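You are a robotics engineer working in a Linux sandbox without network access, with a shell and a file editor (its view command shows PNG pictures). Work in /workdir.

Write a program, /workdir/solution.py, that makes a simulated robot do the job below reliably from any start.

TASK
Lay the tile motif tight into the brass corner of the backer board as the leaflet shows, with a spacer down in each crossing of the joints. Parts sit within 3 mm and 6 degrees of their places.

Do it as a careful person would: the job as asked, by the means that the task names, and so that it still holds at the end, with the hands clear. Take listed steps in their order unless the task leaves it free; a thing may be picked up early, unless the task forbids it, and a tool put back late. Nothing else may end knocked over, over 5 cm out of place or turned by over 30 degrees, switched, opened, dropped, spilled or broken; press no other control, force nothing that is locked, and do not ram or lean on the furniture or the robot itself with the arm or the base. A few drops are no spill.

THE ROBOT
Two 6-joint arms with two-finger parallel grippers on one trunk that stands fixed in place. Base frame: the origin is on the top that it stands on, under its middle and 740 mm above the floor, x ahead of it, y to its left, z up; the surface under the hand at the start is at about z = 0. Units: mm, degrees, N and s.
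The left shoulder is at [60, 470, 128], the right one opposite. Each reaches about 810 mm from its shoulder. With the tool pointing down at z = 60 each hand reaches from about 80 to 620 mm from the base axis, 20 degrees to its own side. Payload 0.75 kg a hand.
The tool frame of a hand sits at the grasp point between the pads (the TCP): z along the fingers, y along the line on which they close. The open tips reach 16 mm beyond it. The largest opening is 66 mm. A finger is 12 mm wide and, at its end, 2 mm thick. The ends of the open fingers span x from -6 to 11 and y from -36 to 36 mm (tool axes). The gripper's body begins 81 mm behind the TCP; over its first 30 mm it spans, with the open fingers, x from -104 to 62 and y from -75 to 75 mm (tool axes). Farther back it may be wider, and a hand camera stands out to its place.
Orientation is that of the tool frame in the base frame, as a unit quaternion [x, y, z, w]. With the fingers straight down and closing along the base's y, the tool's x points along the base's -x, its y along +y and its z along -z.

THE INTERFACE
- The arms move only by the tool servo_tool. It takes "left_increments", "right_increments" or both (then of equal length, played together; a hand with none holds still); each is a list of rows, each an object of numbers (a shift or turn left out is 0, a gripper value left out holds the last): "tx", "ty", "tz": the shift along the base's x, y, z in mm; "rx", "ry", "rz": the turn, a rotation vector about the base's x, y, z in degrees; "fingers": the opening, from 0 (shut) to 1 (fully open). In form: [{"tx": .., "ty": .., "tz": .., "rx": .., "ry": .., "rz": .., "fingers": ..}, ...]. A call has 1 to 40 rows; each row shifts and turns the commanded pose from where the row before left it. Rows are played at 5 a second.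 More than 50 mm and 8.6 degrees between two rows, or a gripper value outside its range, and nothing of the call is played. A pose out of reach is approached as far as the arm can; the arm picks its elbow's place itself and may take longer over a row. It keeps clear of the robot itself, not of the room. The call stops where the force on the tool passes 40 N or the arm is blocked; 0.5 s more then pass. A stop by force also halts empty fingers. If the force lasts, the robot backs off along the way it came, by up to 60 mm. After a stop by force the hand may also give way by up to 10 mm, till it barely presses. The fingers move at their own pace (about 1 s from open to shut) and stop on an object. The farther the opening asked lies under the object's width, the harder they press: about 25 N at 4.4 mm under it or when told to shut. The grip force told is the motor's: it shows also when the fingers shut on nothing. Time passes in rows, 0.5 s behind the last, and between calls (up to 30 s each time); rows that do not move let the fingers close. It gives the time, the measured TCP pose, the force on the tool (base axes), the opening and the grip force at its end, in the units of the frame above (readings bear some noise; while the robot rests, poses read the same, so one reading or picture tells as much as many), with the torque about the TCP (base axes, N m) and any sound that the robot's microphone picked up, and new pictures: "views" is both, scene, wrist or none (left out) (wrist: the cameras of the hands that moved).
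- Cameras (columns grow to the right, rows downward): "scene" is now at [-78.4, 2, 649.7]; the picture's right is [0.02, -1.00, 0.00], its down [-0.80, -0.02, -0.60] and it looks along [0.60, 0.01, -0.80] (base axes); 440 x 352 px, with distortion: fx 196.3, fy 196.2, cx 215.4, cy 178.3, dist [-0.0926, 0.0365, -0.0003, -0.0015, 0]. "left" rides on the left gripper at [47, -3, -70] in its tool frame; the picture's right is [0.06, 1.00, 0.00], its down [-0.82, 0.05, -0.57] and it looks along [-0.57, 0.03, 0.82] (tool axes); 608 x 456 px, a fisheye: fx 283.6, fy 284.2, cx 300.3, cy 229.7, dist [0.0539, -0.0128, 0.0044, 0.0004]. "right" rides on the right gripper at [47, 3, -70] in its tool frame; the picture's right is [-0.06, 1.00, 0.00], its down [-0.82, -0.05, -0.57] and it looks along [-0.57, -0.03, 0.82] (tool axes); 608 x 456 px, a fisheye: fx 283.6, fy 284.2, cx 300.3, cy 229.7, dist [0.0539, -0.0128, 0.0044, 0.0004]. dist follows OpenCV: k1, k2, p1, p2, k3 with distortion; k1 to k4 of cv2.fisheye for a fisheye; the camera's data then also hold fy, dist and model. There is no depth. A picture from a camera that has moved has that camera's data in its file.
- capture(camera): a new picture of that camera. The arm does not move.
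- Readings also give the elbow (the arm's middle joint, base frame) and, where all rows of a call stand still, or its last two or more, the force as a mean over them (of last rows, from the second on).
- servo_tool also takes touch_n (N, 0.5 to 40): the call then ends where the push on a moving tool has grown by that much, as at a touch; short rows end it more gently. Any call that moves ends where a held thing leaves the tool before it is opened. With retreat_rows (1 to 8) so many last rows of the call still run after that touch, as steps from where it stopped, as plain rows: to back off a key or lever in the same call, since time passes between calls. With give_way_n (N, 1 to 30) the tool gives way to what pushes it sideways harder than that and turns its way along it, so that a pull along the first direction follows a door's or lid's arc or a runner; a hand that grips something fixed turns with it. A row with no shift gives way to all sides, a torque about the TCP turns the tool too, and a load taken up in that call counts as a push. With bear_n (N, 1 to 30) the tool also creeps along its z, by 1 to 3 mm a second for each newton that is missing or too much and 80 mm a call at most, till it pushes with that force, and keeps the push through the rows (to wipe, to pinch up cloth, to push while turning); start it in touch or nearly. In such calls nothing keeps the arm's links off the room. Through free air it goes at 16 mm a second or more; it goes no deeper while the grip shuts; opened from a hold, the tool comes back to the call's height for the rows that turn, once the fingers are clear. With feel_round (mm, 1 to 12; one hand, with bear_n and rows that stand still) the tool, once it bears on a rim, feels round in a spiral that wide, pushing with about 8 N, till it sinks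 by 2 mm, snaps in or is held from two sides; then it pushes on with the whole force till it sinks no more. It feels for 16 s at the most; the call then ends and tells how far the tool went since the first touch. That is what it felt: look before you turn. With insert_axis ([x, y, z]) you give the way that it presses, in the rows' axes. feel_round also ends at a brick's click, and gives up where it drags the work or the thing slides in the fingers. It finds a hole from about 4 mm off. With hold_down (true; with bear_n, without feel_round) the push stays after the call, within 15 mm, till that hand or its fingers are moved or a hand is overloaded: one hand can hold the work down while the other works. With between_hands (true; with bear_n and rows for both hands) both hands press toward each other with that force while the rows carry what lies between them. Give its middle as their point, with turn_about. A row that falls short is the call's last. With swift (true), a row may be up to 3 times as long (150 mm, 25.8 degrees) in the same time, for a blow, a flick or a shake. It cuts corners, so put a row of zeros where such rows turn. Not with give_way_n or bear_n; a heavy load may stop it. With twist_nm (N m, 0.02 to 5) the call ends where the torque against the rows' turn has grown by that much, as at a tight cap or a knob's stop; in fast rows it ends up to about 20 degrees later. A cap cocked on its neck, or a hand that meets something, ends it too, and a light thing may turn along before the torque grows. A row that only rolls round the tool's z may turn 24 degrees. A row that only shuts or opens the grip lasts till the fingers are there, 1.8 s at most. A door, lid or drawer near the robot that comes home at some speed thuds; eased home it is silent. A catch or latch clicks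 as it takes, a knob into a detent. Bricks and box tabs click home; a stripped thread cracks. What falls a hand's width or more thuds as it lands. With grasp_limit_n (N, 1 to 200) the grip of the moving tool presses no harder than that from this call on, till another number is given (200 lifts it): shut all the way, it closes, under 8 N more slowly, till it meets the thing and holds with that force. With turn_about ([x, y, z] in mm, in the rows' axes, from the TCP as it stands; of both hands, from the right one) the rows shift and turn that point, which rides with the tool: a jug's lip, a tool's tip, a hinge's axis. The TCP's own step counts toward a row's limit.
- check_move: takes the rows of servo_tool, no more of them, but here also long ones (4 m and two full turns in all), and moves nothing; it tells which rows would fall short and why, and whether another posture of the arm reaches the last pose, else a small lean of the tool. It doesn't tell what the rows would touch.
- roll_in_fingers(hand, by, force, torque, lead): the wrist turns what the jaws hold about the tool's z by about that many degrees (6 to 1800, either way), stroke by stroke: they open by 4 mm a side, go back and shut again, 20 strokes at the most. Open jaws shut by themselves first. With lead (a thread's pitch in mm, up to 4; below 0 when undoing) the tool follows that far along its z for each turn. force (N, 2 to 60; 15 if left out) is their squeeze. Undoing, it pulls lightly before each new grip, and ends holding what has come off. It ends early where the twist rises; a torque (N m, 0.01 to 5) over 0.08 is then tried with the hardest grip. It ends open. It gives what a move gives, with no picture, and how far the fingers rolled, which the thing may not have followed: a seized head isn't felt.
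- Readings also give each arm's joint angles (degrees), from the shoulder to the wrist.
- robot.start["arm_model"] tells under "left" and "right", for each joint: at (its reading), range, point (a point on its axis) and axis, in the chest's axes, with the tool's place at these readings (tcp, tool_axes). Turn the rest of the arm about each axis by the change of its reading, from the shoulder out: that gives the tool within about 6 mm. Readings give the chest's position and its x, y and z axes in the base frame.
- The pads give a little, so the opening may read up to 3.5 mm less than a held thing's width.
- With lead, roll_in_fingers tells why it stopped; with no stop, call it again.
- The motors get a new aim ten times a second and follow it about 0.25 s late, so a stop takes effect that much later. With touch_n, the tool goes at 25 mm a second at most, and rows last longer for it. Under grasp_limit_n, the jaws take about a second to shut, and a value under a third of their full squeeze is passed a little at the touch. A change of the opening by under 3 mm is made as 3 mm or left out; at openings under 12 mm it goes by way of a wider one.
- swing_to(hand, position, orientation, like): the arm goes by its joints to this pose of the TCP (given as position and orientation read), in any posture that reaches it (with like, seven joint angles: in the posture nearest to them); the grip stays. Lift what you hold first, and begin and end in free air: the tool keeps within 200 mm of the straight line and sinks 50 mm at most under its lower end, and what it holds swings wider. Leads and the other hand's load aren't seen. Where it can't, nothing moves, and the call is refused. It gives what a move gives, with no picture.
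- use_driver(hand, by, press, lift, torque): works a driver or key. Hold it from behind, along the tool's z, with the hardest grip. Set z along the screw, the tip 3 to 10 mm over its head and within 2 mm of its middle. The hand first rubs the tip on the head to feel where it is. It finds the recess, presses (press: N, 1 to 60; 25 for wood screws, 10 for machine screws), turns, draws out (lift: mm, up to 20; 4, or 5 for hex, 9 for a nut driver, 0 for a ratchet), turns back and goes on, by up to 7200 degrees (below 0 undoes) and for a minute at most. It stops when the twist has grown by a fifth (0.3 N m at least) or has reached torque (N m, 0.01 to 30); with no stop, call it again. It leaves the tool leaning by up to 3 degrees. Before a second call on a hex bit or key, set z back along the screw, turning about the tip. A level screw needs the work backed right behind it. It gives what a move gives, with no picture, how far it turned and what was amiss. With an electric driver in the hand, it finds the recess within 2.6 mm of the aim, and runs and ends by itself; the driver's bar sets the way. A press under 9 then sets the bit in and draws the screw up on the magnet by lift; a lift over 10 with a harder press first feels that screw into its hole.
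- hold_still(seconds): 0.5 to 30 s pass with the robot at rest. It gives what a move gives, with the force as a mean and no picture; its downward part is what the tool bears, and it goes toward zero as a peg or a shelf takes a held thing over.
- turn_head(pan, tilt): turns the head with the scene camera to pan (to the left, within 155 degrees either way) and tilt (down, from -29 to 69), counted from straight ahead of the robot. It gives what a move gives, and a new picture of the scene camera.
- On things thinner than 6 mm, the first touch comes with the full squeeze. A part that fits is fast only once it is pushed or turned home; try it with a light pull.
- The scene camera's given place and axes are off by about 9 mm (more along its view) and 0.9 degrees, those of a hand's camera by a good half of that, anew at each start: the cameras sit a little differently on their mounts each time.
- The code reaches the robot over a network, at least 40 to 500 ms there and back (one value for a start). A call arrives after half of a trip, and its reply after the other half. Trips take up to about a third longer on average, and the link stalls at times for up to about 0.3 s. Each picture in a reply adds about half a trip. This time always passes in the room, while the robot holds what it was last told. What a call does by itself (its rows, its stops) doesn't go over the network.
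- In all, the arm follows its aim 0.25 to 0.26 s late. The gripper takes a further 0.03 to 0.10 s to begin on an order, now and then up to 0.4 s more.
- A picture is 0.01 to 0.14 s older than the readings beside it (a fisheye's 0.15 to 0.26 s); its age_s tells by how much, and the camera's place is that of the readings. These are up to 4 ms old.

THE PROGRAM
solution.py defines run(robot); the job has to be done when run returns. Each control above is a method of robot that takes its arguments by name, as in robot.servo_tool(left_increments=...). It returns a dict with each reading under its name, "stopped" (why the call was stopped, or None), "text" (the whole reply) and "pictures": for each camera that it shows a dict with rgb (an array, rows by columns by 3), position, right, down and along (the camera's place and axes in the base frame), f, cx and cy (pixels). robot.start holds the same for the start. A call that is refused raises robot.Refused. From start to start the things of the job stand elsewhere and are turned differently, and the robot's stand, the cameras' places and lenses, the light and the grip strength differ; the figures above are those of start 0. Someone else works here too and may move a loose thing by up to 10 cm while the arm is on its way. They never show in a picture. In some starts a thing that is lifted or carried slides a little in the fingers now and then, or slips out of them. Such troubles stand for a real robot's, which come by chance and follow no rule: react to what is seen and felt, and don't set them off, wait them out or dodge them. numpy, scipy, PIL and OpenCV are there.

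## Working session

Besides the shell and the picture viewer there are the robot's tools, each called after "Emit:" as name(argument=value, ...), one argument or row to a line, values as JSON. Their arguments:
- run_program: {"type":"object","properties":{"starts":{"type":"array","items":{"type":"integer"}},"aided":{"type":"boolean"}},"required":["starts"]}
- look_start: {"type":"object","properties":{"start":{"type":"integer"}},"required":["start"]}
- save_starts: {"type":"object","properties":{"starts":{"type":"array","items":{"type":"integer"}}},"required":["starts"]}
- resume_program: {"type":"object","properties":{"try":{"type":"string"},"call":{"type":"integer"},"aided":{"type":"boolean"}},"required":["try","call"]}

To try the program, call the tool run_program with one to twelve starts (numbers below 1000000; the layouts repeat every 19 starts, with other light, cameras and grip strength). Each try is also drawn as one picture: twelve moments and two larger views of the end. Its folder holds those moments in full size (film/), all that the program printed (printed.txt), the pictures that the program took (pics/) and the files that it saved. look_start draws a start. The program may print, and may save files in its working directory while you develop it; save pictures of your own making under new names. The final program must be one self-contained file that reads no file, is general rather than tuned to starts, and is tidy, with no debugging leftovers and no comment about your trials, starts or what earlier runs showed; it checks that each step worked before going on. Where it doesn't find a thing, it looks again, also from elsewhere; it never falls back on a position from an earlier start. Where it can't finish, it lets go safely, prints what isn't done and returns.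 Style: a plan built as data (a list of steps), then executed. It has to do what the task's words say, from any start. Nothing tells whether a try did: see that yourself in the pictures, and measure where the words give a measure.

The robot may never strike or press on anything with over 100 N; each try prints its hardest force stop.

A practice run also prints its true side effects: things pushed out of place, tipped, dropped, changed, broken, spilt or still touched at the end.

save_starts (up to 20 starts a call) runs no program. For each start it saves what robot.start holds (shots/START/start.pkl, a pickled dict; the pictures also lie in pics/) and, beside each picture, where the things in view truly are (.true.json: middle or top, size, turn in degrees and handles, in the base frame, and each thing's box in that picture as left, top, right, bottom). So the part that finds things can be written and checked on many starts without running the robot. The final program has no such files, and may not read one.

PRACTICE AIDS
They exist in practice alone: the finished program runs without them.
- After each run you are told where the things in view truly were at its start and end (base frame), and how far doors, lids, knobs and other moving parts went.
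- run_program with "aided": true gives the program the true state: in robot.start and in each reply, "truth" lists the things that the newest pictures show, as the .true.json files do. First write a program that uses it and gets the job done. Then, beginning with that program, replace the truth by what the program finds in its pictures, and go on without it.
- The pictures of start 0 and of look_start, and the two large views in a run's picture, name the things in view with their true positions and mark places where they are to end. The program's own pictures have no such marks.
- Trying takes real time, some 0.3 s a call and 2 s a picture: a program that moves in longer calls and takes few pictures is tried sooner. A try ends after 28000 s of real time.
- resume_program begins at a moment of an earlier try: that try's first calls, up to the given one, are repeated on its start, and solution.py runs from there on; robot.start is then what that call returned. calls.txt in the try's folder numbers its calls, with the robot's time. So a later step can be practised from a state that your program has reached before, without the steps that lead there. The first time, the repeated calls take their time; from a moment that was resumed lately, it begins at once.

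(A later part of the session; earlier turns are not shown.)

```bash
cd /workdir; cat src/e_scene.py
```

```text
# ---------------------------------------------------------------------------------- the scene

class Clutter:
    """The tall things that stand behind the boards, taken to rise as a ramp from their front."""

    CELL, ORIGIN, SHAPE = 5.0, np.array([300.0, -600.0]), (68, 240)
    OVERHANG = 20.0

    def __init__(self, view, boards):
        cells = grid(*map(np.arange, self.SHAPE)) * self.CELL + self.ORIGIN
        points = np.c_[cells, np.zeros(len(cells))].reshape(*self.SHAPE, 3)
        pixels = view.project(points)
        for board in boards:
            view.hide(apply(board.pose, board.vertices), 0)
        bare = view.sample(view.colour("table") + view.hidden, pixels) > 0.5
        bare[-1] = False
        tall = cv2.morphologyEx(binary_fill_holes(~bare).astype(np.uint8), cv2.MORPH_OPEN, np.ones((9, 15)))
        labels = cv2.connectedComponents(tall)[1]
        tall = np.maximum.accumulate(np.isin(labels, labels[np.abs(points[..., 1]) < 250]) & (tall > 0))
        outside = cv2.distanceTransform((~tall).astype(np.uint8), cv2.DIST_L2, 3)
        self.depths = (np.cumsum(tall, axis=0) - outside) * self.CELL
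        self.boards, self.places = boards, np.array([board.position[:2] for board in boards])

    def depth(self, points):
        """How far points lie within the footprint, which follows corrections of the boards."""
        shift = np.median([board.position[:2] for board in self.boards] - self.places, axis=0)
        cells = ((np.asarray(points)[..., :2] - shift - self.ORIGIN) / self.CELL).round().astype(int)
        kept = np.clip(cells, 0, np.array(self.SHAPE) - 1)
        return self.depths[kept[..., 0], kept[..., 1]] + np.minimum(cells[..., 0], 0) * self.CELL

    def distance(self, points):
        depth = self.depth(points) + self.OVERHANG
        return np.maximum(-depth, points[..., 2] - 86 - 0.9 * np.maximum(depth, 0))


class Scene:
    """What is where, and the arms' calibration. Each picture of a hand camera refines both."""

    # How much each arm's offsets and each board's place may change from picture to picture.
    DRIFT = variance(np.tile(np.repeat((0.01, 0.03, 0.005), (6, 3, 3)), 2), 0.8, 0.8, 0.25,
                     [0.15, 0.15, 0.05] * 2)
    TILE_DRIFT = variance(0.15, 0.15, 0, 0, 0, 0.2)

    def __init__(self, robot):
        self.arms = [Arm(robot, side) for side in ("left", "right")]
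        self.backer = Board(np.eye(4), 110, 110, BACKER_TOP, "grey")
        self.rails = Rails(np.eye(4), self.backer)
        self.boards = [self.backer, Board(np.eye(4), 115, 140, 12, "wood"),
                       Board(np.eye(4), 115, 140, 24, "wood")]
        self.fixtures = [*self.boards, self.rails]
        self.clutter = None
        self.things = []
        arm_doubt = [1.0, 0.4, 0.4, 2.5, 1.8, 3.5, 4.0, 2.0, 1.0, 0.4, 0.4, 0.4]
        self.doubt = variance(arm_doubt, arm_doubt, np.zeros(9))
        for arm in self.arms:
            self.find_fingers(arm)

    @staticmethod
    def find_fingers(arm):
        """Finds how the camera sits on the hand from where it shows the fingers."""
        view, fingers = View(arm.picture), Fingers(np.eye(4), arm.opening)
        view.pose = arm.camera
        points, _, normal, colours, _ = (v[::3] for v in edge_samples(view, fingers))
        for step, count in ((2.0, 7), (0.7, 2)):
            shifts = grid(*[np.arange(-count, count + 1) * step] * 3)
            at = view.project(points - shifts[:, None])
            score = contrast(view, at, normal, colours, 1 + 2 * step)[0].sum(1)
            view.pose = shifted(view.pose, shifts[score.argmax()])
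        fit(view, [fingers], (5, 3, 2), prior=variance([4.0] * 3, [0.3] * 3))
        arm.camera, arm.gain = view.pose, view.gain

    # -- the boards, and the cameras' poses

    def find_boards(self, picture):
        """Finds the boards and the clutter in a picture of the scene camera."""
        view = View(picture)
        for board, side in zip(self.boards, (0, 1, -1)):
            x, y = (320, 0) if side == 0 else self.backer.position[:2] + (0, 260 * side)
            turns = range(0, 90 if side == 0 else 180, 6)
            board.pose = search(view, [board], [flat(x, y, 0, a) for a in turns], 204, 12)[0]
            board.doubt = variance(10, 10, 0, 0, 0, 5)
            fit(view, [board], (5, 3, 2))
            if board.share < 0.3:
                raise Trouble("a board is not to be seen")
            self.forget(board, 4.0, 1.2)
        turns = [self.backer.pose @ flat(0, 0, 0, a) for a in range(0, 360, 90)]
        tops = np.vstack([grid(np.linspace(-80, 90, 20), (82, 87), [RAIL_TOP - 3]),
                          grid((-82, -87), np.linspace(-90, 80, 20), [RAIL_TOP - 3])])
        rgb = [view.sample(view.rgb, view.project(apply(frame, tops))) for frame in turns]
        self.backer.pose = turns[np.argmax([np.mean(np.log((c[:, 0] + 8) / (c[:, 2] + 8))) for c in rgb])]
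        self.clutter = Clutter(view, self.boards)
        self.doubt[24:, 24:] += np.tile(variance(12, 12, 1), (3, 3))

    def forget(self, board, shift, turn):
        """Sets how unsure a board's place is."""
        first = 24 + 3 * self.boards.index(board)
        own = slice(first, first + 3)
        self.doubt[own], self.doubt[:, own] = 0, 0
        self.doubt[own, own] = variance(shift, shift, turn)

    def look(self, arm):
        """Takes in the arm's newest picture, or a fresh one. Gives its view."""
        if arm.picture is None:
            arm.play([], rest=1, look=True)
        view = View(arm.picture, arm.gain)
        arm.gain, arm.picture = view.gain, None
        arm.saw_itself_at(arm.model())
        view.pose = arm.pose @ arm.camera
        Fingers(arm.pose, arm.opening).mask(view)
        if arm.held:
            self.see_held(view, arm.held)
        self.register(view, arm)
        return view

    def register(self, view, arm):
        """Fits the camera to the boards, also where one has been moved, and learns from the fit."""
        self.doubt = self.doubt + self.DRIFT
        bodies = [*self.fixtures, *self.tiles.values()]
        first = view.pose, self.doubt, [body.local for body in bodies]

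        def attempt(moved=None):
            view.pose, self.doubt = first[0], first[1].copy()
            for body, local in zip(bodies, first[2]):
                body.local = local
            if moved:
                frames = [shifted(moved.pose @ flat(0, 0, 0, turn), (x, y, 0))
                          for x, y, turn in grid((-72, 0, 72), (-72, 0, 72), range(-28, 29, 4))]
                moved.pose = search(view, self.parts(moved), frames, 36, 6)[0]
                self.forget(moved, 8.0, 3.0)
            return self.fit_camera(view, arm, bodies), sum(body.seen for body in bodies)

        (rows, steps, prior, covariance), seen = attempt()
        lost = [board for board in self.boards if self.missing(board)]
        if lost:
            counts = [attempt(board)[1] * (board.share > 0.6) for board in lost]
            moved = lost[np.argmax(counts)] if max(counts) > seen + 20 else None
            rows, steps, prior, covariance = attempt(moved)[0]
        gain = self.doubt @ rows.T @ np.linalg.inv(prior)
        self.doubt -= gain @ (prior - covariance) @ gain.T
        for each, change in zip(self.arms, (gain @ steps)[:24].reshape(2, 12)):
            each.offsets += change
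        for tile in self.tiles.values():
            tile.doubt = tile.doubt_after + self.TILE_DRIFT
        arm.saw_itself_at(view.pose @ inv(arm.camera))

    def parts(self, board):
        return [board, self.rails, *self.tiles.values()] if board is self.backer else [board]

    def missing(self, board):
        """Whether the last fit found too few of a board's edges."""
        seen, expected = np.sum([(part.seen, part.expected) for part in self.parts(board)], axis=0)
        return seen < 0.65 * expected - 10 and (board is self.backer or expected > 70)

    def fit_camera(self, view, arm, bodies):
        own = 12 * self.arms.index(arm)
        rows = np.zeros((24, 33))
        rows[:6, own:own + 12] = arm.model_rows()
        rows[[6, 7, 11, 12, 13, 17, 18, 19, 23], range(24, 33)] = 1
        prior = rows @ self.doubt @ rows.T + variance([0.6] * 3, [0.22] * 3, [1e-3] * 18)
        pivot = arm.pose[:3, 3]
        blockers = [t for t in self.things if t.parent is not arm and t not in bodies]
        between = prior[:6, :6] + prior[6:12, 6:12] - prior[:6, 6:12] - prior[6:12, :6]
        doubt = np.max(np.diag(between) / np.repeat((3.0, 0.7), 3) ** 2)
        guess = align(view, self.fixtures, between, pivot) if np.diag(prior)[3:6].max() > 0.5 else ()
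        windows = (14, 9, 5, 3, 2) if doubt > 1 else (6, 3, 2)
        steps, covariance = fit(view, bodies, windows, blockers, prior, pivot, guess)
        return rows, steps[:24], prior, covariance[:24, :24]

    # -- what stands where

    @property
    def tiles(self):
        """The tiles that have been laid, by their slots."""
        return {t.slot: t for t in self.things if t.parent is self.backer and t.kind != "spacer"}

    @property
    def spacers(self):
        """The spacers that have been set, by their crossings."""
        return {t.slot: t for t in self.things if t.parent is self.backer and t.kind == "spacer"}

    def loose(self, kind=None):
        return [t for t in self.things if t.parent is None and kind in (None, t.kind)]

    def standing(self, *but):
        """All that is not in a hand, but for these."""
        return [body for body in self.fixtures + self.things
                if body not in but and not isinstance(body.parent, Arm)]

    def support(self, point):
        """The height of the laid tiles, the rails, the board or the table under a point."""
        if any(part.distance((*point[:2], RAIL_TOP - 1)) < 3 for part in self.parts(self.backer)):
            return RAIL_TOP
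        return max([board.height for board in self.boards if board.within(point) > 0], default=0.0)

    def room(self, points, *but):
        """How far points stay from the table and from all that stands on it, but for these."""
        middle = points.mean(0)
        reach = np.linalg.norm(points - middle, axis=1).max() + 90
        near = [b for b in self.standing(*but)
                if b in self.fixtures or np.linalg.norm(b.position - middle) < reach]
        return min(points[:, 2].min(), self.clutter.distance(points).min(),
                   *(body.distance(points).min() for body in near))

    def is_free(self, point):
        return self.clutter.depth(point) < 10 and all(t.distance(point) > 4 for t in self.things)

    # -- finding tiles and spacers

    def refit(self, view, thing, sigmas, reach, spin=0.0):
        """Fits a thing whose edges may lie up to reach away. spin is its play round its own axis."""
        blockers = () if isinstance(thing.parent, Arm) else self.standing()
        own_axis = np.r_[0, 0, 0, thing.local[:3, 2]] * spin
        thing.doubt = variance(*sigmas) + np.outer(own_axis, own_axis)
        widest = int(np.clip(reach * view.scale_at(thing.position), 3, 14))
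        fit(view, [thing], sorted({widest, min(widest, 6), 3, 2}, reverse=True), blockers)
        thing.match = thing.rate(view, blockers)

    def see_held(self, view, thing):
        """Follows how a thing sits between the fingers, and masks it."""
        before, first = thing.match, thing.local
        self.refit(view, thing, (0.15, 0.1, 0.15, 0.2, 0.3, 0.2), 0.5, 0.5)
        found = [(thing.match, thing.local)] if before else []
        if not before or thing.match < max(0.92 * before, 0.6):
            for x, z, turn in ((0, 0, 0), (4, 0, 0), (-4, 0, 0), (0, 4, 0), (0, 0, 16), (0, 0, -16)):
                thing.local = stepped(first, np.array([x, 0, z, 0, turn, 0.0]))
                self.refit(view, thing, (3, 0.5, 2.5, 2, 7, 2), 4)
                if thing.kind == "spacer":
                    self.find_spin(view, thing)
                    self.refit(view, thing, (1, 0.3, 1, 1, 3, 1), 1, 4)
                found.append((thing.match, thing.local))
                if thing.match > 0.88:
                    break
        thing.match, thing.local = max(found, key=lambda pair: pair[0])
        thing.mask(view, 4)

    @staticmethod
    def find_spin(view, spacer):
        """Turns a spacer about its axis till its cross suits the view."""
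        def rate(frame):
            spacer.local = frame
            return spacer.rate(view)

        spacer.local = max([spacer.local @ flat(0, 0, 0, spin) for spin in range(-42, 45, 3)], key=rate)

    def tile_rests(self, kind, point):
        """The ways in which a tile can lie at a place: flat, or leaning off a board or a tile."""
        tops = {self.support(point + (x, y, 0)) for x in (-22, 0, 22) for y in (-22, 0, 22)}
        rests = [(np.eye(3), top) for top in tops]
        for board in self.boards:
            if abs(board.within(point)) < 35:
                local = apply(inv(board.pose), point)[:2]
                axis = np.argmax(np.abs(local) - board.corners[2])
                outward = yaw_of(board.pose) + 90 * axis + 180 * (local[axis] < 0)
                rests += [(rot_z(outward) @ rot_y(tilt), 0) for tilt in (15, 27)]
        if {BACKER_TOP, RAIL_TOP} <= tops:
            rests += [(self.backer.pose[:3, :3] @ rot_z(a) @ rot_y(14), BACKER_TOP) for a in (0, -45, -90)]
        return [resting(Tile.vertices, lean @ rot_z(turn), *point[:2], top)
                for turn in range(0, 360 if kind == "corner" else 90, 10) for lean, top in rests]

    def spacer_rests(self, point):
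        """The ways in which a spacer can lie at a place, or hang in a hole or a crossing."""
        tops = {self.support(point + (x, y, 0)) for x in (-12, 12) for y in (-12, 12)}
        return ([resting(Spacer.vertices, rot, *point[:2], top) for top in tops for rot in SPACER_RESTS]
                + [flat(*point[:2], top, yaw_of(self.backer.pose)) for top in tops if top > 20])

    def tile_at(self, view, kinds, point):
        """The tile that best explains a patch of colour, if any does."""
        found = []
        for kind in kinds:
            frames = self.tile_rests(kind, point)
            for frame in search(view, [Tile(frames[0], kind)], frames, 21, 3, self.standing())[:4]:
                found.append(Tile(frame, kind))
                self.refit(view, found[-1], (3, 3, 1.5, 6, 6, 5), 4)
        tile = max(found, key=lambda t: 2 * t.seen - t.expected)
        return tile if self.level_tile(view, tile) else None

    def level_tile(self, view, tile):
        """Takes a fitted tile to lie flat if it nearly does. Tells whether the view bears it out."""
        fitted, seen, top = tile.pose, tile.seen, self.support(tile.position) + TILE_HEIGHT
        if tilt_of(fitted) < 9 and abs(fitted[2, 3] - top) < 5:
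            tile.pose = flat(*view.on_plane(view.project(tile.position), top)[0], yaw_of(fitted))
            self.refit(view, tile, (2, 2, 0.5, 0.3, 0.3, 3), 2)
            if tile.seen < 0.9 * seen:
                tile.pose = fitted
                self.refit(view, tile, (2, 2, 1, 2, 2, 2), 1)
        return tile.share > 0.65 and sum(count > 2 for count in tile.sides.values()) > 2

    def spacer_at(self, view, point):
        """The spacer that best explains a patch of orange, if any does."""
        found, frames = [], self.spacer_rests(point)
        for frame in search(view, [Spacer(frames[0])], frames, 10.5, 1.5, self.standing())[:14]:
            found.append(Spacer(frame))
            self.refit(view, found[-1], (2, 2, 0.5, 2, 2, 8), 2, 6)
        spacer = max(found, key=lambda s: s.match + 0.1 * s.share)
        return spacer if spacer.match > 0.62 else None

    def locate(self, view, thing):
        """Finds a loose thing again near where it was, or else forgets it. Tells which."""
        first = thing.pose
        self.things.remove(thing)
        if thing.kind == "spacer":
            found = self.spacer_at(view, thing.position)
        else:
            self.refit(view, thing, (3, 3, 1.5, 4, 4, 4), 4)
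            sure = self.level_tile(view, thing) and thing.share > 0.8
            found = thing if sure else self.tile_at(view, (thing.kind,), first[:3, 3])
        if found:
            turn = 0 if thing.kind == "corner" else 90 * round(yaw_of(inv(found.pose) @ first) / 90)
            thing.pose = found.pose @ flat(0, 0, 0, turn)
            self.things.append(thing)
        return bool(found)

    def shows_well(self, view, thing, scale, part):
        """Whether a thing is near enough, and so much of its outline is in view."""
        return self.is_near(view, thing.position, scale) and (
            len(edge_samples(view, thing, self.standing())[0]) > part * len(thing.samples(view)[0]))

    @staticmethod
    def is_near(view, point, scale):
        return view.scale_at(point) > scale and unit(view.eye - point)[2] > 0.45

    def update(self, view):
        """Checks the things that a view shows well, and adds those that are not known."""
        for tile in self.tiles.values():
            if tile.share < 0.35 and self.shows_well(view, tile, 0.95, 0.6):
                tile.ride_on(None)
        for thing in self.loose():
            if self.shows_well(view, thing, 0.95, 0.75):
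                self.locate(view, thing)
        shown = view.hidden.copy()
        for thing in [*self.things, self.rails]:
            thing.mask(view, 3)
        unexplained, view.hidden = view.hidden < 0.5, shown
        for colour, kinds in (("blue", ("blue", "corner")), ("teal", ("teal",)),
                              ("yellow", ("yellow",)), ("orange", ())):
            patches = ((view.colour(colour, 3) > 0.55) & unexplained).astype(np.uint8)
            _, _, stats, middles = cv2.connectedComponentsWithStats(patches)
            for area, pixel in sorted(zip(stats[1:, 4], map(tuple, middles[1:])), reverse=True):
                point = view.on_plane(pixel, self.support(view.on_plane(pixel, 20)[0]) + 10)[0]
                if (150 < area / view.scale_at(point) ** 2 < (3500 if kinds else 1000)
                        and self.is_near(view, point, 0.7) and self.is_free(point)):
                    thing = self.tile_at(view, kinds, point) if kinds else self.spacer_at(view, point)
                    if thing and self.shows_well(view, thing, 0.65, 0.6) and self.is_free(thing.position):
                        self.things.append(thing)
```

```bash
cd /workdir; sed -n 1,330p src/f_work.py
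```

```text
# ---------------------------------------------------------------------------------- the work

# The motif row by row from the brass corner: each tile's kind, and how it may be turned.
ANY_WAY = (0, 90, 180, 270)
MOTIF = {(0, 0): ("corner", (0,)), (0, 1): ("teal", ANY_WAY), (0, 2): ("corner", (270,)),
         (1, 0): ("blue", ANY_WAY), (1, 1): ("yellow", ANY_WAY), (1, 2): ("blue", ANY_WAY),
         (2, 0): ("corner", (90,)), (2, 1): ("teal", ANY_WAY), (2, 2): ("corner", (180,))}
CROSSINGS = [(0, 0), (0, 1), (1, 0), (1, 1)]
# Down the rows and along them, in the backer's axes.
OUTWARD = np.array([[0.0, -1.0, 0.0], [1.0, 0.0, 0.0]])
# Tiles are laid with joints a little wide, to take the spacers, and are closed up afterwards.
FIRST_PLACE, LAYING_PITCH = -53.3, 53.8

# Where the hands look from, as x, y to the hand's own side, and the way that the camera faces.
LOOKOUTS = [(210, 290, 0), (330, 300, 0), (440, 300, 0)]
MORE_LOOKOUTS = [(480, 400, 30), (330, 450, 60), (170, 380, 100), (200, 160, -110),
                 (420, 150, -40), (330, 300, -90), (380, 280, 150), (330, 60, -70)]


def held_at(point, rot):
    """The pose of a tool that is turned by rot and has its fingertips at a point."""
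    return pose(point - rot @ TIP, rot)


def raised(frame, by):
    return shifted(frame, UP * by)


def tile_grip(turn, lean):
    """The tool's pose in the frame of a tile that it holds."""
    return held_at(UP * (0.04 * abs(lean) - 6.3), pointing_down(turn, lean))


def spacer_grip(height, turn, lean):
    """The tool's pose in the frame of a spacer that it holds at a height."""
    rot = pointing_down(turn, lean)
    return held_at(UP * height + 4 * rot[:, 2], rot)


def price(options):
    """What the cheapest of some (cost, ...) options costs."""
    return min((option[0] for option in options), default=np.inf)


def cheapest(options, what):
    """The rest of the (cost, ...) option that costs least."""
    if not np.isfinite(price(options)):
        raise Trouble(f"no hand can {what}")
    return min(options, key=lambda option: option[0])[1:]


class Handler:
    """Moving about, looking, taking and putting down. What does not work out raises Trouble."""

    def __init__(self, robot):
        self.robot, self.scene = robot, Scene(robot)
        self.arms, self.backer = self.scene.arms, self.scene.backer

    def cost(self, arm, frame, points, *but, margin=1.0):
        """How awkward and how tight a pose is for a hand, and the way down to it."""
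        strain = arm.strain(frame)
        if np.isfinite(strain):
            strain += arm.strain(raised(frame, 40))
        if not np.isfinite(strain):
            return np.inf
        body = self.scene.room(apply(frame, HAND_POINTS))
        if body < 8:
            return np.inf
        tips = self.scene.room(np.vstack([apply(raised(frame, z), points) for z in (0, 10)]), *but)
        if tips < margin:
            return np.inf
        return strain + np.clip(1 - body / 30, 0, 1) + np.clip(1 - (tips - margin) / 3, 0, 1)

    def travel(self, arm, goal, opening=None):
        """Takes a hand to a pose, with the other one out of the way. Gives the view from there."""
        for other in self.arms:
            if other is not arm:
                self.park(other)
        self.cruise(arm, goal, opening, look=True)
        return self.scene.look(arm)

    def cruise(self, arm, goal, opening=None, look=False):
        """Moves a hand to a pose, as low as clears everything on the way."""
        points = np.vstack([arm.points(), arm.points(opening), HAND_POINTS])
        for height in range(60, 260, 15):
            start, end = (raised(f, max(height - f[2, 3], 0)) for f in (arm.pose, goal))
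            level = arm.path([start, end], 36)[len(arm.path([start], 36)) - 1:]
            if all(self.scene.room(apply(arm.model(q), points)) > 14 for q in level):
                break
        arm.move(start, end, goal, step=36, opening=opening, look=look)

    def park(self, arm):
        if not arm.parked:
            goal = pose((270, -440 * arm.linkage.sign, 200), pointing_down(0))
            if self.scene.clutter is None:
                arm.move(goal, step=36)
            else:
                self.cruise(arm, goal)
            arm.parked = True

    def clear_hands(self):
        for arm in self.arms:
            self.park(arm)

    def find_boards(self):
        if self.scene.clutter is None:
            self.clear_hands()
            self.scene.find_boards(self.robot.capture(camera="scene")["pictures"]["scene"])

    def look_from(self, arm, x, y, facing):
        """Looks down from over a place, if the hand gets there. Gives the view."""
        frame = pose((x, y, 180), pointing_down(facing))
        if not np.isfinite(arm.strain(frame)):
            return None
        view = self.travel(arm, frame, Arm.FULL_OPENING)
        self.scene.update(view)
        return view

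    def survey(self):
        """Looks over the backer and the parts with both hands, and further while any is missing."""
        for arm in self.arms[::-1]:
            side = -arm.linkage.sign
            self.look_from(arm, *self.backer.position[:2] + (-15, 45 * side), 0)
            for x, y, facing in LOOKOUTS:
                self.look_from(arm, x, y * side, facing * side)
        for arm, (x, y, facing) in itertools.product(self.arms, MORE_LOOKOUTS):
            if not self.all_known():
                self.look_from(arm, x, -y * arm.linkage.sign, -facing * arm.linkage.sign)

    def all_known(self):
        kinds = [thing.kind for thing in self.scene.things]
        wanted = [kind for kind, _ in MOTIF.values()] + ["spacer"] * len(CROSSINGS)
        return all(kinds.count(kind) >= wanted.count(kind) for kind in wanted)

    def find_again(self, view, thing):
        if not self.scene.locate(view, thing):
            self.scene.update(view)
            raise Trouble(f"a {thing.kind} part is not where it was")

    def at_hand(self, kind):
        """The loose things of a kind. One that has strayed onto the backer has to go first."""
        things = self.scene.loose(kind)
        if not things:
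            raise Trouble(f"no {kind} part is to be seen")
        return [thing for thing in things if self.backer.within(thing.position) > 0] or things

    def close_on(self, arm, thing, grip, width):
        """From just above a thing, takes it and lifts it."""
        frame, opening = thing.pose @ grip, arm.opening
        arm.nudge(frame)
        if not arm.settle(frame, 2.0, 1.4):
            raise Trouble(f"the fingers do not get down round a {thing.kind} part")
        arm.set_fingers(0)
        if not arm.grips(width):
            arm.set_fingers(opening)
            raise Trouble(f"the fingers missed a {thing.kind} part")
        slide = (inv(arm.pose) @ thing.pose - inv(grip))[:3, 3] * (1, 0, 1)
        thing.parent, thing.local, thing.match = arm, shifted(inv(grip), slide), 0
        arm.held, arm.held_width = thing, width
        arm.move(raised(arm.pose, 30), step=8, look=True)
        self.check_hold(arm)
        self.scene.look(arm)

    @staticmethod
    def check_hold(arm):
        if not arm.grips(arm.held_width):
            raise Trouble(f"a {arm.held.kind} part has slipped out of the fingers")

    def carry(self, arm, place):
        """Takes the held thing to a little above a pose."""
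        self.travel(arm, raised(place, 30) @ inv(arm.held.local))
        self.check_hold(arm)

    def bring(self, arm, place):
        """A short move of the held thing to a pose, and a look at where it has got."""
        arm.nudge(place @ inv(arm.held.local), arm.held.local[:3, 3], look=True)
        self.check_hold(arm)
        self.scene.look(arm)

    def lower(self, arm, place, height, level, upright):
        """Brings the held thing to a height over place(), within these tolerances."""
        for _ in range(10):
            self.bring(arm, raised(place(), height))
            miss = step_between(arm.held.pose, raised(place(), height))
            if (np.hypot(*miss[:2]) < level and abs(miss[2]) < upright
                    and np.abs(miss[3:]).max() < 3 and arm.held.match > 0.5):
                return
        raise Trouble(f"a {arm.held.kind} part does not get to its place")

    def let_go(self, arm, spare):
        """Opens the fingers by a little and lifts them clear. Gives the view from there."""
        arm.set_fingers(arm.held_width + spare)
        arm.held.ride_on(None)
        arm.held = None
        arm.nudge(raised(arm.pose, 22), step=4, look=True)
        return self.scene.look(arm)

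    def free_places(self, arm):
        """Where a hand could put down what it holds, the best first: (tool's axes, spot)."""
        thing, places = arm.held, []
        spots = [apply(board.pose, (x, y, board.height)) for board in self.scene.boards[1:]
                 for x, y in grid((-78, -26, 26, 78), (-100, -50, 0, 50, 100))]
        if thing.kind != "spacer":
            spots += [apply(self.backer.pose, (x, -y, BACKER_TOP)) for x, y in grid(*[(0, 35, 70)] * 2)]
        spots = [s for s in spots if all(t.distance(s) > 42 for t in self.scene.standing(*self.scene.boards))]
        for turn in range(0, 360, 30):
            def awkward(lean):
                tilt = tilt_of(pointing_down(turn, lean) @ thing.local[:3, :3])
                return max(tilt - 48 * (thing.kind == "spacer"), 0) / 4 + (lean / 40) ** 2

            for lean, spot in itertools.product(sorted(range(-42, 43, 3), key=awkward)[:9:4], spots):
                rot = pointing_down(turn, lean)
                cost = awkward(lean) + arm.strain(held_at(spot, rot))
                cost += min(arm.strain(held_at(spot, pointing_down(turn, -lean))), 1)
                places.append((cost + np.linalg.norm(spot - thing.position) / 300, rot, spot))
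        return [place[1:] for place in sorted(places, key=lambda p: p[0]) if np.isfinite(place[0])]

    def set_down(self, arm, suits=lambda thing: True):
        """Puts what a hand holds on a free place, as upright as it can, and so that it suits."""
        thing, points = arm.held, finger_points(arm.held_width + 12)

        def place():
            return resting(thing.vertices, rot @ thing.local[:3, :3], *spot)

        for rot, spot in self.free_places(arm):
            if np.isfinite(self.cost(arm, place() @ inv(thing.local), points)) and suits(thing.left_at(place())):
                break
        else:
            raise Trouble(f"there is no place to put a {thing.kind} part down")
        self.carry(arm, place())
        for height in (9, 0.5):
            self.bring(arm, raised(place(), height))
        self.find_again(self.let_go(arm, 12), thing)

    def free_hands(self):
        """Lifts the hands out of the work, and puts down what they still hold."""
        for arm in self.arms:
            if arm.held and not arm.grips(arm.held_width):
                self.scene.things.remove(arm.held)
                arm.held = None
            if arm.pose[2, 3] < 80:
                arm.move(raised(arm.pose, 25), step=8)
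            if arm.held:
                self.set_down(arm)

    def give_up(self):
        """Leaves the work with the hands empty and clear of it."""
        with contextlib.suppress(Trouble):
            self.free_hands()
        for arm in self.arms:
            with contextlib.suppress(Trouble):
                if arm.held:
                    arm.move(raised(arm.pose, 2 - self.scene.room(apply(arm.pose, arm.points()))), step=5)
                    self.let_go(arm, 12)
            with contextlib.suppress(Trouble):
                self.park(arm)


class Tiler(Handler):
    """The skills of the job. Each returns at once if its work is done, and checks its outcome."""

    def __init__(self, robot):
        super().__init__(robot)
        self.closed_up = set()

    # -- tiles

    def lies(self, slot):
        """How far from the backer's middle a laid tile lies, down the rows and along them."""
        return OUTWARD @ self.scene.tiles[slot].local[:3, 3]

    def skew(self, slot):
        return abs(wrap(yaw_of(self.scene.tiles[slot].local), 90))

    def wanted(self, slot):
        """Where a tile is to lie, so that its joints will take the spacers."""
        wanted = FIRST_PLACE + LAYING_PITCH * np.array(slot)
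        for axis, before in enumerate([(slot[0] - 1, slot[1]), (slot[0], slot[1] - 1)]):
            if before in self.scene.tiles:
                behind = self.lies(before)[axis] + TILE / 2 * self.skew(before) * RAD
                wanted[axis] = max(wanted[axis], behind + LAYING_PITCH - 0.5)
        return wanted

    def landing(self, slot, turn, grip):
        """Where a tile is set down: short of its place, with room for the finger on the inside."""
        closing = rot_z(turn) @ grip[:3, 1]
        finger_room = 3.5 + 0.07 * (180 - tilt_of(grip))
        gaps = np.where(np.equal(slot, 0), 5.2, 2.0) + finger_room * np.abs(OUTWARD @ closing)
        return self.backer.pose @ pose((self.wanted(slot) + gaps) @ OUTWARD + UP * RAIL_TOP, rot_z(turn))

    def tile_grips(self, tile):
        """The ways to take a tile, as (cost, arm, grip, opening)."""
        grips = []
        for arm, way, lean in itertools.product(self.arms, ANY_WAY, (0, 12, -12, 24, -24)):
            grip = tile_grip(way, lean)
            for extra, opening in ((0, Arm.FULL_OPENING), (2, TILE + 6)):
                cost = self.cost(arm, tile.pose @ grip, finger_points(opening), tile, margin=0.5)
                if np.isfinite(cost):
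                    grips.append((cost + extra + (lean / 35) ** 2, arm, grip, opening))
                    break
        return grips

    def tile_ways(self, grips, slot):
        """The ways on to a slot from these grips, as (cost, arm, grip, opening, turn)."""
        ways = []
        for (cost, arm, grip, opening), turn in itertools.product(grips, MOTIF[slot][1]):
            frame = self.landing(slot, turn, grip) @ grip
            ways.append((cost + self.cost(arm, frame, np.array([(0, 0, -60.0)])), arm, grip, opening, turn))
        return ways

    def choose_tile(self, slot):
        """Shares the loose tiles of a kind out among its open slots. Gives this slot's tile."""
        kind = MOTIF[slot][0]
        tiles = self.at_hand(kind)
        others = [s for s in MOTIF if MOTIF[s][0] == kind and s not in self.scene.tiles and s != slot]
        costs = [[min(price(self.tile_ways(grips, s)), 30 if grips or s != slot else 90)
                  for s in [slot, *others][:len(tiles)]] for grips in map(self.tile_grips, tiles)]
        return tiles[linear_sum_assignment(np.transpose(costs))[1][0]]

    def take_tile(self, arm, tile, grip, opening):
        def over(height):
            return shifted(tile.pose @ grip, height * tile.pose[:3, 2])

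        self.find_again(self.travel(arm, over(45), opening), tile)
        if not np.isfinite(self.cost(arm, over(0), finger_points(opening), tile, margin=-1)):
            raise Trouble(f"a {tile.kind} tile does not lie as it did")
        arm.move(over(14), look=True)
        self.find_again(self.scene.look(arm), tile)
        arm.settle(over(14), (opening - TILE) / 4, 4.0)
        self.close_on(arm, tile, grip, TILE)
```

```bash
cd /workdir; sed -n 330,600p src/f_work.py; cat src/g_plan.py
```

```text
        self.close_on(arm, tile, grip, TILE)

    def place_tile(self, slot):
        """Sets a tile down near its slot, by way of a free place if no hand can do it at once."""
        tile = self.choose_tile(slot)
        grips = self.tile_grips(tile)
        if not np.isfinite(price(self.tile_ways(grips, slot))):
            arm, grip, opening = cheapest(grips, f"take a {tile.kind} tile")
            self.take_tile(arm, tile, grip, opening)
            self.set_down(arm, lambda there: price(self.tile_ways(self.tile_grips(there), slot)) < 8)
            grips = self.tile_grips(tile)
        arm, grip, opening, turn = cheapest(self.tile_ways(grips, slot), "take a tile to its place")
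        self.take_tile(arm, tile, grip, opening)

        def place():
            return self.landing(slot, turn, grip)

        self.carry(arm, place())
        self.lower(arm, place, 14, 1.8, 3.0)
        self.lower(arm, place, -0.2, 2.6, 1.6)
        self.find_again(self.let_go(arm, 3.5), tile)

    def claim_tile(self, slot):
        """Counts a loose tile as laid if pushes will get it into a slot. Tells whether one is."""
        kind, turns = MOTIF[slot]
        for tile in self.scene.loose(kind):
            local = inv(self.backer.pose) @ tile.pose
            left = OUTWARD @ local[:3, 3] - self.wanted(slot)
            if (left.min() > -1.5 and left.max() < 22 and tilt_of(local) < 5
                    and abs(local[2, 3] - RAIL_TOP) < 3.5
                    and any(abs(wrap(yaw_of(local) - turn)) < 12 for turn in turns)):
                tile.parent, tile.slot = self.backer, slot
                tile.local = flat(*local[:2, 3], RAIL_TOP, yaw_of(local))
                tile.doubt = variance(1, 1, 0, 0, 0, 1)
                self.closed_up.discard(slot)
        return slot in self.scene.tiles

    def push_tile(self, slot, axis, to):
        """Sets one fingertip down behind a tile and closes the jaws till the tile lies at to."""
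        tile, out = self.scene.tiles[slot], OUTWARD[axis]

        def fingertip(side, opening=Arm.FULL_OPENING):
            return TIP + (0, side * opening / 2, 0)

        def stance(side, lean):
            rot = pointing_down(np.arctan2(out[1], out[0]) / RAD - 90 * side, lean) @ rot_x(15 * side)
            point = tile.local[:3, 3] + out * (TILE / 2 + 4.5) + UP * (0.06 * abs(lean) - 7.4)
            return self.backer.pose @ pose(point - rot @ fingertip(side), rot)

        def effort(arm, side, lean):
            frame, points = stance(side, lean), finger_points(Arm.FULL_OPENING)
            turning = abs(arm.joints_for(frame)[5] - arm.q[5]) / 400
            return (self.cost(arm, frame, points, tile, self.backer, margin=0.5)
                    + (lean / 25) ** 2 + turning + arm.parked)

        def finger_beyond(opening):
            """How far the fingertip is from the backer's middle, less half a tile."""
            return out @ apply(inv(self.backer.pose) @ arm.pose, fingertip(side, opening)) - TILE / 2

        choices = itertools.product(self.arms, (-1, 1), (0, 10, -10, 20, -20, 30, -30))
        arm, side, lean = cheapest([(effort(*choice), *choice) for choice in choices], "push a tile")
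        self.travel(arm, raised(stance(side, lean), 15), Arm.FULL_OPENING)
        arm.settle(raised(stance(side, lean), 15), 2.0, 4.0, fingertip(side))
        arm.nudge(stance(side, lean), fingertip(side), look=True)
        self.scene.look(arm)
        if not arm.settle(stance(side, lean), 3.2, 2.2, fingertip(side)):
            raise Trouble("a finger does not get down behind a tile")
        at_rail = slot[axis] == 0
        for _ in range(3):
            left = self.lies(slot)[axis] - to
            if left < (0.7 if at_rail else 0.3):
                break
            goal = to + (-0.5 if at_rail else 0.5 if left > 1.2 else 0)
            opening = (goal + arm.push_error - finger_beyond(0)) / (finger_beyond(1) - finger_beyond(0))
            if arm.opening - opening < 3.5:
                arm.set_fingers(arm.opening + 4)
            arm.set_fingers(max(opening, 14), look=True)
            tile.local = shifted(tile.local, out * (max(goal, to) - self.lies(slot)[axis]))
            tile.doubt = variance(2, 2, 0, 0, 0, 2.5)
            self.scene.look(arm)
            if tile.share < 0.45:
                raise Trouble("a pushed tile is not where it should be")
            error = np.clip(finger_beyond(arm.opening) - self.lies(slot)[axis], -2, 2)
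            arm.push_error += 0.6 * (error - arm.push_error)
        arm.set_fingers(arm.opening + 6)
        arm.nudge(raised(arm.pose, 20), step=7)

    def lay_tile(self, slot):
        if slot not in self.scene.tiles and not self.claim_tile(slot):
            self.place_tile(slot)
            if not self.claim_tile(slot):
                raise Trouble("a tile has not come down where it should")
        for _ in range(6):
            left = self.lies(slot) - self.wanted(slot) - np.where(np.equal(slot, 0), 1.0, 0.5)
            if slot in self.closed_up or left.max() < 0:
                self.closed_up.add(slot)
                return
            self.push_tile(slot, left.argmax(), self.wanted(slot)[left.argmax()])
        raise Trouble("a tile does not close up to its place")

    def close_up(self):
        """Pushes the outer tiles in, where the joints are still wide."""
        for axis, line in itertools.product((0, 1), (1, 0, 2)):
            slot = (line, 2) if axis else (2, line)
            if self.lies(slot)[axis] > PITCH + 0.7:
                self.push_tile(slot, axis, PITCH)

    # -- spacers

    def seat(self, crossing, turn=0):
        """A spacer's pose in the middle of the opening between four tiles."""
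        around = {step: self.scene.tiles[crossing[0] + step[0], crossing[1] + step[1]]
                  for step in itertools.product((0, 1), (0, 1))}
        middle = np.mean([tile.local[:3, 3] for tile in around.values()], axis=0)
        corners = np.array([OUTWARD @ min(apply(tile.local, Tile.vertices),
                                          key=lambda corner: np.linalg.norm(corner - middle))
                            for tile in around.values()])
        before = np.array(list(around)) == 0
        low, high = np.where(before, corners, -99).max(0), np.where(before, 99, corners).min(0)
        return self.backer.pose @ pose((low + high) / 2 @ OUTWARD + UP * RAIL_TOP, rot_z(turn))

    def seatings(self, arm, crossing, grip):
        """The four ways to turn a spacer in a crossing, as (cost, turn)."""
        seat, points = self.seat(crossing), finger_points(2 * KNOB + 10)
        return [(self.cost(arm, seat @ flat(0, 0, 0, turn) @ grip, points, margin=0), turn)
                for turn in ANY_WAY]

    def spacer_ways(self, spacer, crossing):
        """The ways to take a spacer by its knob straight to a crossing, as (cost, arm, grip).

        The fingers lean against its axis, so that the hand's camera sees the cross under the disc.
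        """
        ways = []
        for arm, lean, turn in itertools.product(self.arms, (40, 46, 34, 28), range(0, 90, 15)):
            own = []
            for grip in (spacer_grip(10, turn + quarter, lean) for quarter in ANY_WAY):
                frame = spacer.pose @ grip
                if frame[2, 2] < -0.68:
                    cost = self.cost(arm, frame, finger_points(2 * KNOB + 10), spacer)
                    own.append((cost + 3 * (1 + frame[2, 2]) + 2 * abs(frame[2, 1]), grip))
            if np.isfinite(price(own)):
                cost = price(own) + price(self.seatings(arm, crossing, own[0][1])) + abs(lean - 40) / 6
                ways.append((cost + arm.parked, arm, *cheapest(own, "take a spacer")))
        return ways

    def righting_ways(self, spacer):
        """The ways to take a spacer by its rim so as to put it down more upright."""
        ways, about_face = [], pose(2 * TIP * (1, 0, 0), rot_z(180))
        for turn, lean in itertools.product(range(0, 360, 10), range(4, 181, 8)):
            grip = spacer_grip(1, turn, lean)
            for arm, way in itertools.product(self.arms, (grip, grip @ about_face)):
                frame = spacer.pose @ way
                if frame[2, 2] < -0.72 and abs(frame[2, 1]) < 0.45:
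                    cost = self.cost(arm, frame, finger_points(2 * DISC + 10), spacer)
                    cost += max(lean - 76, 0) / 8 + 3 * abs(frame[2, 1]) + 2 * (1 + frame[2, 2])
                    ways.append((cost + arm.parked, arm, way))
        return ways

    def take_spacer(self, arm, spacer, grip, width):
        """Takes a spacer, unless it turns out to lie otherwise. Tells whether it did."""
        for back in (34, 14):
            before, frame = spacer.pose, spacer.pose @ grip
            goal = shifted(frame, -back * frame[:3, 2])
            if back > 20:
                view = self.travel(arm, goal, width + 24)
            else:
                arm.move(goal, opening=width + 10, look=True)
                view = self.scene.look(arm)
            self.find_again(view, spacer)
            if before[:3, 2] @ spacer.pose[:3, 2] < np.cos(14 * RAD):
                return False
            tipping = rot_of(np.cross(before[:3, 2], spacer.pose[:3, 2]) / RAD)
            grip = inv(spacer.pose) @ pose(spacer.position, tipping @ before[:3, :3]) @ grip
        frame = spacer.pose @ grip
        arm.settle(shifted(frame, -14 * frame[:3, 2]), 2.5, 4.0)
        self.close_on(arm, spacer, grip, width)
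        return True

    def fetch_spacer(self, crossing):
        """Takes a spacer by its knob, after righting one if need be. Gives the hand."""
        def suits(spacer):
            return tilt_of(spacer.pose) > 90 or np.isfinite(price(self.spacer_ways(spacer, crossing)))

        for _ in range(8):
            spacers = self.at_hand("spacer")
            ways = [(*way, s) for s in spacers for way in self.spacer_ways(s, crossing)]
            if np.isfinite(price(ways)):
                arm, grip, spacer = cheapest(ways, "take a spacer")
                if self.take_spacer(arm, spacer, grip, 2 * KNOB):
                    return arm
            else:
                ways = [(*way, s) for s in spacers for way in self.righting_ways(s)]
                arm, grip, spacer = cheapest(ways, "right a spacer")
                if self.take_spacer(arm, spacer, grip, 2 * DISC):
                    self.set_down(arm, suits)
        raise Trouble("no spacer gets into the fingers")

    def is_down(self, view, spacer, crossing):
        """Whether a view shows a spacer down in a crossing."""
        found = []
        for height in (0, 3.5, BLADE_DEPTH):
            spacer.pose = raised(self.seat(crossing), height)
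            self.scene.refit(view, spacer, (0.7, 0.7, 1.5, 3, 3, 0.1), 3)
            found.append((spacer.match, spacer.pose))
        match, spacer.pose = max(found, key=lambda pair: pair[0])
        return match > 0.7 and spacer.position[2] < RAIL_TOP + 2 and tilt_of(spacer.pose) < 6

    def set_spacer(self, crossing):
        if crossing in self.scene.spacers:
            return
        arm = self.fetch_spacer(crossing)
        spacer = arm.held
        turn, = cheapest(self.seatings(arm, crossing, inv(spacer.local)), "take a spacer to its crossing")
        tool = self.seat(crossing, turn) @ inv(spacer.local)

        def place():
            return self.seat(crossing, 90 * round(yaw_of(inv(self.backer.pose) @ tool @ spacer.local) / 90))

        self.carry(arm, place())
        for _ in range(10):
            if spacer.position[2] > RAIL_TOP + BLADE_DEPTH - 1.5:
                self.lower(arm, place, BLADE_DEPTH + 2.5, 1.3, 2.0)
            self.bring(arm, place())
            if spacer.position[2] < RAIL_TOP + 1.6:
                break
        else:
            raise Trouble("a spacer does not go into its crossing")
        if not self.is_down(self.let_go(arm, 10), spacer, crossing):
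            raise Trouble("a spacer is not down in its crossing")
        spacer.ride_on(self.backer)
        spacer.slot = crossing

    # -- the finished work

    def inspect(self):
        """Looks over the motif, and checks each part against its place."""
        x, y = self.backer.position[:2]
        arm = min(self.arms, key=lambda a: a.strain(pose((x - 20, y, 180), pointing_down(0))) + a.parked)
        view = self.look_from(arm, x - 20, y, 0)
        if view is None or len(self.scene.tiles) < len(MOTIF):
            raise Trouble("not all tiles are to be seen in their places")
        for crossing, spacer in self.scene.spacers.items():
            if not self.is_down(view, spacer, crossing):
                spacer.ride_on(None)
                raise Trouble("a spacer has come out of its crossing")
        for slot in MOTIF:
            if np.linalg.norm(self.lies(slot) - PITCH * (np.array(slot) - 1)) > 2.7 or self.skew(slot) > 5:
                raise Trouble("a tile is off its place")


# ---------------------------------------------------------------------------------- the plan

TRIES = 5
PLAN = [
    ("free the hands", Tiler.free_hands, ()),
    ("find the boards", Tiler.find_boards, ()),
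    ("find the parts", Tiler.survey, ()),
    *[(f"lay the {kind} tile in row {row + 1}, column {column + 1}", Tiler.lay_tile, ((row, column),))
      for (row, column), (kind, _) in MOTIF.items()],
    *[(f"set spacer {i + 1}", Tiler.set_spacer, (crossing,)) for i, crossing in enumerate(CROSSINGS)],
    ("close up the joints", Tiler.close_up, ()),
    ("check the motif", Tiler.inspect, ()),
    ("clear the hands", Tiler.clear_hands, ()),
]


def carry_out(tiler):
    """Goes through the plan. Gives the number of the step that went wrong, if one did."""
    for number, (name, skill, arguments) in enumerate(PLAN):
        try:
            skill(tiler, *arguments)
        except Trouble as trouble:
            print(f"{name}: {trouble}")
            return number
    return None


def run(robot):
    tiler, setbacks = Tiler(robot), []
    while (failed := carry_out(tiler)) is not None:
        setbacks.append(failed)
        if setbacks.count(failed) == TRIES:
            tiler.give_up()
            print("Not done:", "; ".join(name for name, _, _ in PLAN[max(setbacks):-1]))
            return
    print("The motif is laid and its spacers are set.")
```

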